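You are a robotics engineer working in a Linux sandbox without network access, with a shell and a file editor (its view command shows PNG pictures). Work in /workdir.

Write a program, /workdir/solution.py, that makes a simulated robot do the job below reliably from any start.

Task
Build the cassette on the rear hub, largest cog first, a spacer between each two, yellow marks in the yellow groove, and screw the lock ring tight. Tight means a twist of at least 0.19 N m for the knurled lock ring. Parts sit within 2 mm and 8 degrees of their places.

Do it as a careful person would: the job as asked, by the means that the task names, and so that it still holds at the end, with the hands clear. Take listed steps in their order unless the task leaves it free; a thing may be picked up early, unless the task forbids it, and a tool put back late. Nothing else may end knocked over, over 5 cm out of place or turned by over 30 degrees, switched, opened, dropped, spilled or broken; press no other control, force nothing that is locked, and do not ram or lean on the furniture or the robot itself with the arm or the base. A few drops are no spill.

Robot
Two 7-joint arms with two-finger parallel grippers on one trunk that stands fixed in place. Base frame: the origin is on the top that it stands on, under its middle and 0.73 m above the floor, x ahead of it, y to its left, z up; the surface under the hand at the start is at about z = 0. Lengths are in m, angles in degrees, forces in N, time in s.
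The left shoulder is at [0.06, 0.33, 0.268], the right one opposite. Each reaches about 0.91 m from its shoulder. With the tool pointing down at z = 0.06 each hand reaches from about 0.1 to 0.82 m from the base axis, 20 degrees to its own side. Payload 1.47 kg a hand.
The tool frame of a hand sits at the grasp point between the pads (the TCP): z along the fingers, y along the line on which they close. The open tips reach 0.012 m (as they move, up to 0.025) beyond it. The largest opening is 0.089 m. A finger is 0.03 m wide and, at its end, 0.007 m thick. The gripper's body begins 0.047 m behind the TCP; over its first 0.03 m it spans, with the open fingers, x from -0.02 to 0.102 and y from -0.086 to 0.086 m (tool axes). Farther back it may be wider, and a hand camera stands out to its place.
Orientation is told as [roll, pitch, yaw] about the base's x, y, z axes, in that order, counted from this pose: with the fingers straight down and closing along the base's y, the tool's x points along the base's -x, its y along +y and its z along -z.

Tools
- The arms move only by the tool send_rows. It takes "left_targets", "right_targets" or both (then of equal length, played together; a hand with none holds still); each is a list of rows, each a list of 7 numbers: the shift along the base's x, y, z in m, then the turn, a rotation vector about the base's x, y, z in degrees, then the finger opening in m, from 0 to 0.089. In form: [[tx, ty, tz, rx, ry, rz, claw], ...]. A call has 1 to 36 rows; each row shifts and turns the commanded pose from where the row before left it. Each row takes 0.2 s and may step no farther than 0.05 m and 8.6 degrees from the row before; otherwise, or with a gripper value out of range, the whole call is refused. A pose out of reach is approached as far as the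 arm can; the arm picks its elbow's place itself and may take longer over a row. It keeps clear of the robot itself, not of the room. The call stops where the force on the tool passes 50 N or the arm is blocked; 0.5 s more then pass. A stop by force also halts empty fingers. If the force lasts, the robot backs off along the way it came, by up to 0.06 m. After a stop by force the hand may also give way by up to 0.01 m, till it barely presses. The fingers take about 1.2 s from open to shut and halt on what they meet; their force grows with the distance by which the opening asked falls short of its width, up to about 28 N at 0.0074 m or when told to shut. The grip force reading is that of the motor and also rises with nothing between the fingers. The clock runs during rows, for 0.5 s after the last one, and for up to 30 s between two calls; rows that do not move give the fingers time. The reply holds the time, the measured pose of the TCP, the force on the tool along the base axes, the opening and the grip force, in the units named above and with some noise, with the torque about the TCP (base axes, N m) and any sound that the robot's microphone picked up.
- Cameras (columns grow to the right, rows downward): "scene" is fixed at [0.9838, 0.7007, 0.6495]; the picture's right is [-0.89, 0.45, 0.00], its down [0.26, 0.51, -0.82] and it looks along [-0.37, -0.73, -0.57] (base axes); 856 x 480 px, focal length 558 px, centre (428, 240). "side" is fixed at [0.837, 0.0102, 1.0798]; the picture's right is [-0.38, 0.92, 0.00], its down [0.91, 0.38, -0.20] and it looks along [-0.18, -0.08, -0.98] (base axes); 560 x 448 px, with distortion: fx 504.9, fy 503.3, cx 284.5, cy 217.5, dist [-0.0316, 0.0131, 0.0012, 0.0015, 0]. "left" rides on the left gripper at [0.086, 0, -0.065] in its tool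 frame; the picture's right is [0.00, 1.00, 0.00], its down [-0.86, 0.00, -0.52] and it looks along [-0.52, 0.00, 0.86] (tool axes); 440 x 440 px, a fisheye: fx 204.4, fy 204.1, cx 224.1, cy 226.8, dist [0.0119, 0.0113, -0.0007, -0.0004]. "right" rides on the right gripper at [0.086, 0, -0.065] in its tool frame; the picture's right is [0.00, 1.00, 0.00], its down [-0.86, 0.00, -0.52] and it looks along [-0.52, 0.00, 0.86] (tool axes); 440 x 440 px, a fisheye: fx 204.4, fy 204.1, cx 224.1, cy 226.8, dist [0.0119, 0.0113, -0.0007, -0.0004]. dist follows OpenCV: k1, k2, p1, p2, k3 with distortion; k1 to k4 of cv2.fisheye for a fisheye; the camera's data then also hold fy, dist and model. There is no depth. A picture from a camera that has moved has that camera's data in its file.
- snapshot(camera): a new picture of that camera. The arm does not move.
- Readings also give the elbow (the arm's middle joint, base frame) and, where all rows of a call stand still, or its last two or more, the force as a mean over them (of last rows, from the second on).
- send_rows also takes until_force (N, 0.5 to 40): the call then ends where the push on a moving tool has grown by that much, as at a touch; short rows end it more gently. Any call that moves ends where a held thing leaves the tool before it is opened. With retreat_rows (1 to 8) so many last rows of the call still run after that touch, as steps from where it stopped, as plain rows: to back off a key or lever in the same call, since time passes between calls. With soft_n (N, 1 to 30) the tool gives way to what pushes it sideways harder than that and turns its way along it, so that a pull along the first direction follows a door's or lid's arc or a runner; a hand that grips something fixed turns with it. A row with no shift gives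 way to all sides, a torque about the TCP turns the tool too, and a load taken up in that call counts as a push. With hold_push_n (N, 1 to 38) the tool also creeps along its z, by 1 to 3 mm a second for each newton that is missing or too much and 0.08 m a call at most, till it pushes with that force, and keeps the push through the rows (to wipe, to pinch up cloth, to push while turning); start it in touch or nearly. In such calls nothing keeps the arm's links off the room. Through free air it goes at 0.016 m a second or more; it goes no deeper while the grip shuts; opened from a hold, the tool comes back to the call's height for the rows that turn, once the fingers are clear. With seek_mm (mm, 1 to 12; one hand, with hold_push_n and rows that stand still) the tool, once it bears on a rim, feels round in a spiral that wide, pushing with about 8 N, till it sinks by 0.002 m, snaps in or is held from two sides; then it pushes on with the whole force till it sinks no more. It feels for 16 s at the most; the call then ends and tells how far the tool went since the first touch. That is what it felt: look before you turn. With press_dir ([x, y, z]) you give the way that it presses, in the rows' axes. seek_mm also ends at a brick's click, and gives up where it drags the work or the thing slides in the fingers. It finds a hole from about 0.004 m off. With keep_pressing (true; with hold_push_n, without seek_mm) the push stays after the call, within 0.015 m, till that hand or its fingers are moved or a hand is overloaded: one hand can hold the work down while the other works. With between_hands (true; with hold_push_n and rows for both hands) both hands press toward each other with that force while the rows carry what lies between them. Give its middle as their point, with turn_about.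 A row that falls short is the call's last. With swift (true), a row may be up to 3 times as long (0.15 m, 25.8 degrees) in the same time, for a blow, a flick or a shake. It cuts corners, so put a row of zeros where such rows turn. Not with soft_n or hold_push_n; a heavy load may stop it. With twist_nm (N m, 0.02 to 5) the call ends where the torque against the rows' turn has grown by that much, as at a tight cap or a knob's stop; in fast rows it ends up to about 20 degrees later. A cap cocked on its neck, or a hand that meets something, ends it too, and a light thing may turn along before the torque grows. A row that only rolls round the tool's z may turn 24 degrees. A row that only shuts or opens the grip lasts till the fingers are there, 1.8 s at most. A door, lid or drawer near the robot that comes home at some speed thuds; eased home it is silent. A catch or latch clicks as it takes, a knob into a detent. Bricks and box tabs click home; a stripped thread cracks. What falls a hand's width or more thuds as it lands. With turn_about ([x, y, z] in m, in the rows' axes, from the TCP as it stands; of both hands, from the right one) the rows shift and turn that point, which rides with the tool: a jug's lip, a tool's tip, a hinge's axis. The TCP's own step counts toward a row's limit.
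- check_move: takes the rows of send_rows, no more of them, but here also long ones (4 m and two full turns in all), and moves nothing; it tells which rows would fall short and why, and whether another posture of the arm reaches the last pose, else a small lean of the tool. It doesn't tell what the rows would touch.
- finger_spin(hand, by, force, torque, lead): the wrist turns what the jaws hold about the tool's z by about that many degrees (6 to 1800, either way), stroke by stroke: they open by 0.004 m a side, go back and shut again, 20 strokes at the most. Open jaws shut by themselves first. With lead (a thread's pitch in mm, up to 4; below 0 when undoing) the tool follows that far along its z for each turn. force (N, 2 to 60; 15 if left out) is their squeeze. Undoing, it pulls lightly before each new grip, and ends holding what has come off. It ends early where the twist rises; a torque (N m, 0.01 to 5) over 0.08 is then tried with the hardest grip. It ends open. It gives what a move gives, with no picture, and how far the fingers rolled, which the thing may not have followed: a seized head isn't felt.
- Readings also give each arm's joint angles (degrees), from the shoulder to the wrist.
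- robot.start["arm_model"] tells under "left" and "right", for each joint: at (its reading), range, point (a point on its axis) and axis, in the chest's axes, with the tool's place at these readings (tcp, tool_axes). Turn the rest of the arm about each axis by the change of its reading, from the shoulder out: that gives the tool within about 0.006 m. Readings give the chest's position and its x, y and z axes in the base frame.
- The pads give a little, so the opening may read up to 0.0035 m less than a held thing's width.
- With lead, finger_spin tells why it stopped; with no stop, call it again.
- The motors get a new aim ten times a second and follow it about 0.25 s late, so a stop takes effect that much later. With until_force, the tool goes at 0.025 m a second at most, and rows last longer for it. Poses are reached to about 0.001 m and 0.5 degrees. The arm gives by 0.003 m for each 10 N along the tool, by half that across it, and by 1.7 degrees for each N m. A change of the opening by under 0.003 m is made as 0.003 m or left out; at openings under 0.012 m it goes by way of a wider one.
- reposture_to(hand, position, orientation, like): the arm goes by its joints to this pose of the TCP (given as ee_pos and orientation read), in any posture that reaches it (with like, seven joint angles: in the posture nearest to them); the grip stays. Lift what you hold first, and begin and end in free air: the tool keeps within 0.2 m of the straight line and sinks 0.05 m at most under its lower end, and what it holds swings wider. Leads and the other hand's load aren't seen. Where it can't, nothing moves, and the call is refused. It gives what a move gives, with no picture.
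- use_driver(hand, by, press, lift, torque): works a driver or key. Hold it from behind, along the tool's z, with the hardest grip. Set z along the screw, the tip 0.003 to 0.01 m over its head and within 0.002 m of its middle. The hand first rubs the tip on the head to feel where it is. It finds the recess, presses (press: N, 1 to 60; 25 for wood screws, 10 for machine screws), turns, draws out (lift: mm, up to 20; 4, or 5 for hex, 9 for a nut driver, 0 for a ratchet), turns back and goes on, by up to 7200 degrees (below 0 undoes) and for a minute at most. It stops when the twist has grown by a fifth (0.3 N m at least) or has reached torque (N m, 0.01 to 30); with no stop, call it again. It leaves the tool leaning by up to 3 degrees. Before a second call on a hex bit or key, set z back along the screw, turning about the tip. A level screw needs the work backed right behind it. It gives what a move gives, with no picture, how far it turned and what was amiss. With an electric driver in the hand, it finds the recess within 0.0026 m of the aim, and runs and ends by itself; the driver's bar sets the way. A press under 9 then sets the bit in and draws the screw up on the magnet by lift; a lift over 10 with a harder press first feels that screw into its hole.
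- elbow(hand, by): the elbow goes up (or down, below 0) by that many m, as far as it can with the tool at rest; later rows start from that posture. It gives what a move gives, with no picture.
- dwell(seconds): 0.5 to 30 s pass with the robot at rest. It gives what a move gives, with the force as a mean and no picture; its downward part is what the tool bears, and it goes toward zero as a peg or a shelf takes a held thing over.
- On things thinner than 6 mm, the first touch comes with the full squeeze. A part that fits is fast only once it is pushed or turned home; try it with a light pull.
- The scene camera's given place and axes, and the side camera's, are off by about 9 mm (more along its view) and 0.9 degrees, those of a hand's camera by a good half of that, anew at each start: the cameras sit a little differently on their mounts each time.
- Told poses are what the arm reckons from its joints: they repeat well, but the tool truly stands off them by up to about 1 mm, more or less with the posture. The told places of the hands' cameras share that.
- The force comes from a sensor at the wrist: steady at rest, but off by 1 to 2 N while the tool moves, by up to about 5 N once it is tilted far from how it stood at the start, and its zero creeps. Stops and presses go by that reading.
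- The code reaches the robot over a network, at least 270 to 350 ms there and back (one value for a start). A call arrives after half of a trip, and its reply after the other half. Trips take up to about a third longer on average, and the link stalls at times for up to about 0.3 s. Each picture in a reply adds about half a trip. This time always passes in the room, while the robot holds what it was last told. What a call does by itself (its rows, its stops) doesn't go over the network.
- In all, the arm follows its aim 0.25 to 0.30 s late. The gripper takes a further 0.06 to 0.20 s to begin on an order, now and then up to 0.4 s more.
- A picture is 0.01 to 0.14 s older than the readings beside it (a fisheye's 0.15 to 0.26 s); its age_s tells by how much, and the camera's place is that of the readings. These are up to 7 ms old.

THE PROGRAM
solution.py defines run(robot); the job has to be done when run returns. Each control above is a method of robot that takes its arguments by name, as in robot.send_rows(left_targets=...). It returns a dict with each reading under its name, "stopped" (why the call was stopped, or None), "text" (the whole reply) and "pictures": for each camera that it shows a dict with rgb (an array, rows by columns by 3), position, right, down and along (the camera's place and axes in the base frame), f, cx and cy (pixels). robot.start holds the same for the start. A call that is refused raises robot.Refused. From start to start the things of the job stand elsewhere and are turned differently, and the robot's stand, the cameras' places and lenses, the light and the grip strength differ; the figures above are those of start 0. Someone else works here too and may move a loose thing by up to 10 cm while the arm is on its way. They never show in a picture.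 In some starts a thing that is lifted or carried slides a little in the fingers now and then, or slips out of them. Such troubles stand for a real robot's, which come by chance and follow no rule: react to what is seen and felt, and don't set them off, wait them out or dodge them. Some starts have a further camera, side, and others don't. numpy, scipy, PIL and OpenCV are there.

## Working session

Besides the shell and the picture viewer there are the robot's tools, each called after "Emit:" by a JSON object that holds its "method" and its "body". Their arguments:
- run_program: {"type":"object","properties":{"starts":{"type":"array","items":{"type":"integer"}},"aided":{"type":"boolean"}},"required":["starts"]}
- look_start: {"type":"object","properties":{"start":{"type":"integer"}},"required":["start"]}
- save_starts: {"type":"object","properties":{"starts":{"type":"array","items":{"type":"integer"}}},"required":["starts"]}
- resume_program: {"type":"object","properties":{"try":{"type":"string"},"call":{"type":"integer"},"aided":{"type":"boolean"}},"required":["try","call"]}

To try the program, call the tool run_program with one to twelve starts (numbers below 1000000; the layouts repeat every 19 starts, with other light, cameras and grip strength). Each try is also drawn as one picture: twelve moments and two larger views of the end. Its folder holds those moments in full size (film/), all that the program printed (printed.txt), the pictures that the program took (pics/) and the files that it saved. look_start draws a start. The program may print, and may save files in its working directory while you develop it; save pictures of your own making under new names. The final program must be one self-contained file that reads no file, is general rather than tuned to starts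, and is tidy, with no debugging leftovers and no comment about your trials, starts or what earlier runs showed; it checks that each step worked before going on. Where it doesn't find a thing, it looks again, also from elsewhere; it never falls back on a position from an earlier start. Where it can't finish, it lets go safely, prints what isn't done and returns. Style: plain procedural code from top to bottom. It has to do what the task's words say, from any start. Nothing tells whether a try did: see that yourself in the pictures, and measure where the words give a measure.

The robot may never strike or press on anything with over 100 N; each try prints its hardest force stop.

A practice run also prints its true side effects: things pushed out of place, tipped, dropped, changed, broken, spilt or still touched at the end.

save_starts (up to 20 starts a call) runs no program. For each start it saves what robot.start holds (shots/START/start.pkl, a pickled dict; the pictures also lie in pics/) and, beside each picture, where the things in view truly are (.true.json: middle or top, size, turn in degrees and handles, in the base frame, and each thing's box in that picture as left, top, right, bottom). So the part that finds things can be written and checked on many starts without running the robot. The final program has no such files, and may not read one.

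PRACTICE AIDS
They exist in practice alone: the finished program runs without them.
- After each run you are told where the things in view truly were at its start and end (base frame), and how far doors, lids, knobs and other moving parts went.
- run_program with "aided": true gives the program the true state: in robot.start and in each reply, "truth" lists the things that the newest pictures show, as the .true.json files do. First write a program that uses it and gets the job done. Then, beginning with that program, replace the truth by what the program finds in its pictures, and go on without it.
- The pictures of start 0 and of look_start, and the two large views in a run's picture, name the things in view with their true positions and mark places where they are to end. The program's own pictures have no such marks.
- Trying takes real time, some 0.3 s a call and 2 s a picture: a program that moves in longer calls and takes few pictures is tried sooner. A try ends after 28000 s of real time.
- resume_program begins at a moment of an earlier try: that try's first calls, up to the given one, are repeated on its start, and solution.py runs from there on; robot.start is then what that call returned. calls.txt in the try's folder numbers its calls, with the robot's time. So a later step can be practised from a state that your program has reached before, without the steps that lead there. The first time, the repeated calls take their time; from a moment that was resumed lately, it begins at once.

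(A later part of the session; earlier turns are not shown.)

View /workdir/v/end.png

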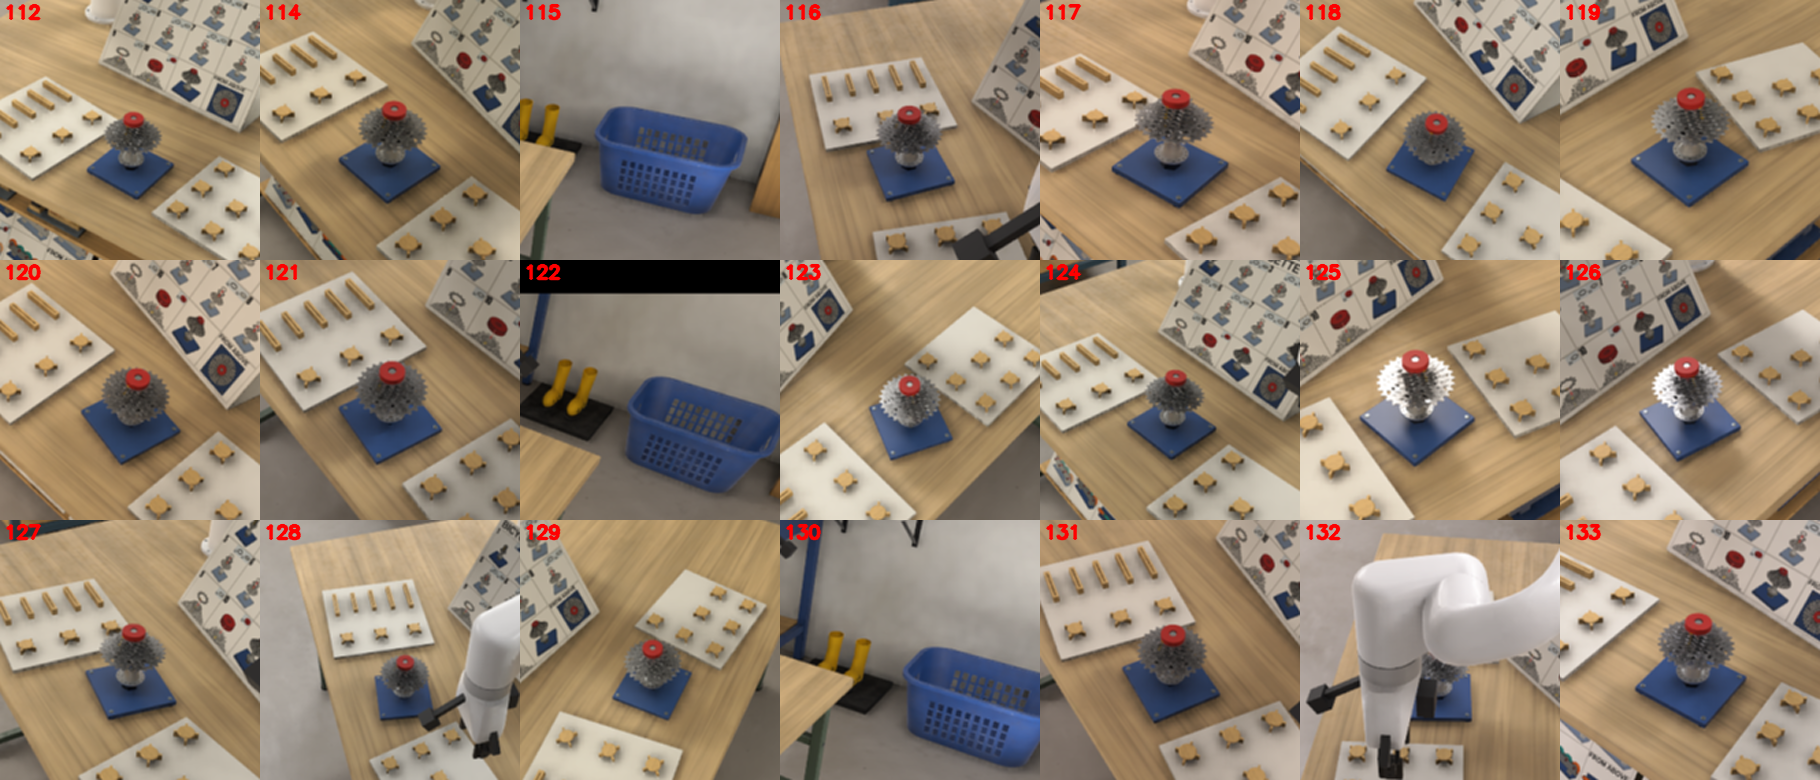

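```bash
cd /workdir && python3 - <<'EOF'
import glob,cv2,numpy as np
rows=[]
def fit(im,h=400): return cv2.resize(im,(int(im.shape[1]*h/im.shape[0]),h),interpolation=cv2.INTER_CUBIC)
def lab(im,t): cv2.putText(im,t,(4,20),0,0.6,(0,0,255),2,cv2.LINE_AA); return im
a=[lab(fit(cv2.imread(sorted(glob.glob(f'runs/{d}/film/*.png'))[-1]),330),d) for d in ('035_start115','035_start122','036_start130')]
b=[lab(fit(cv2.imread('runs/036_start132/film.png')[600:],330),'132')]
c=[lab(fit(cv2.imread(f'runs/{d}.png'),330),d[9:12]+d[17:]) for d in ('036_start124/pics/579_left','036_start124/pics/594_left','036_start125/pics/360_right','036_start125/pics/377_right')]
rows=[np.hstack(x) for x in (a,b,c)]; W=max(r.shape[1] for r in rows)
cv2.imwrite('v/a.png',np.vstack([np.pad(r,((0,0),(0,W-r.shape[1]),(0,0))) for r in rows]))
EOF
```

```text
(no output)
```

View /workdir/v/a.png

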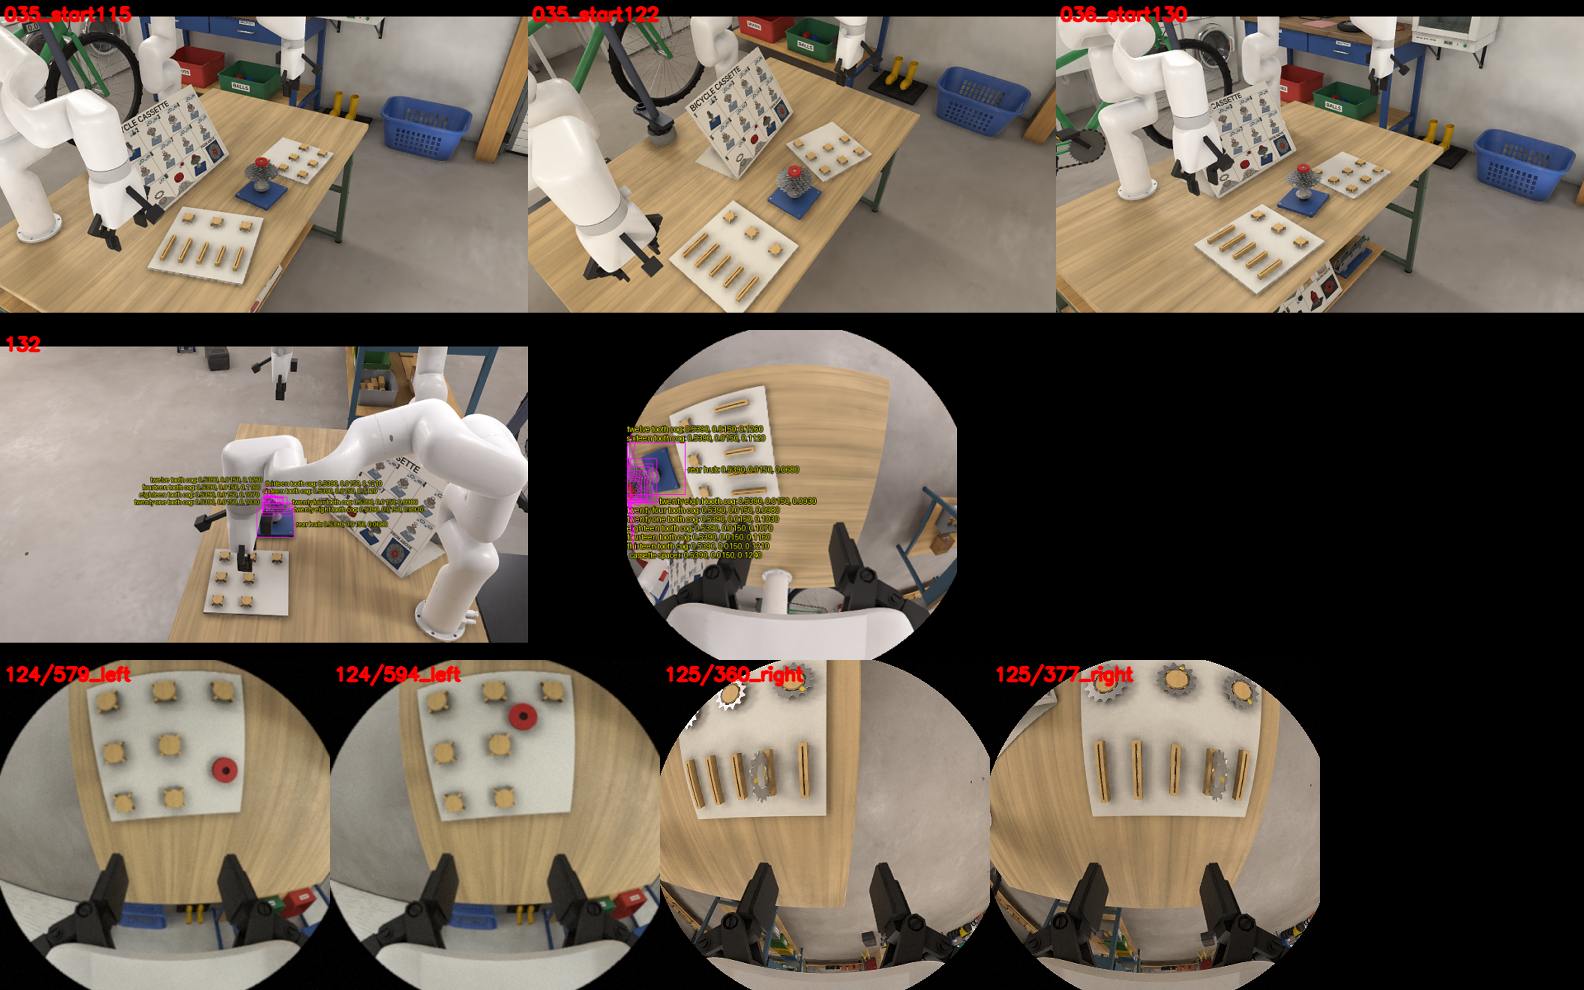

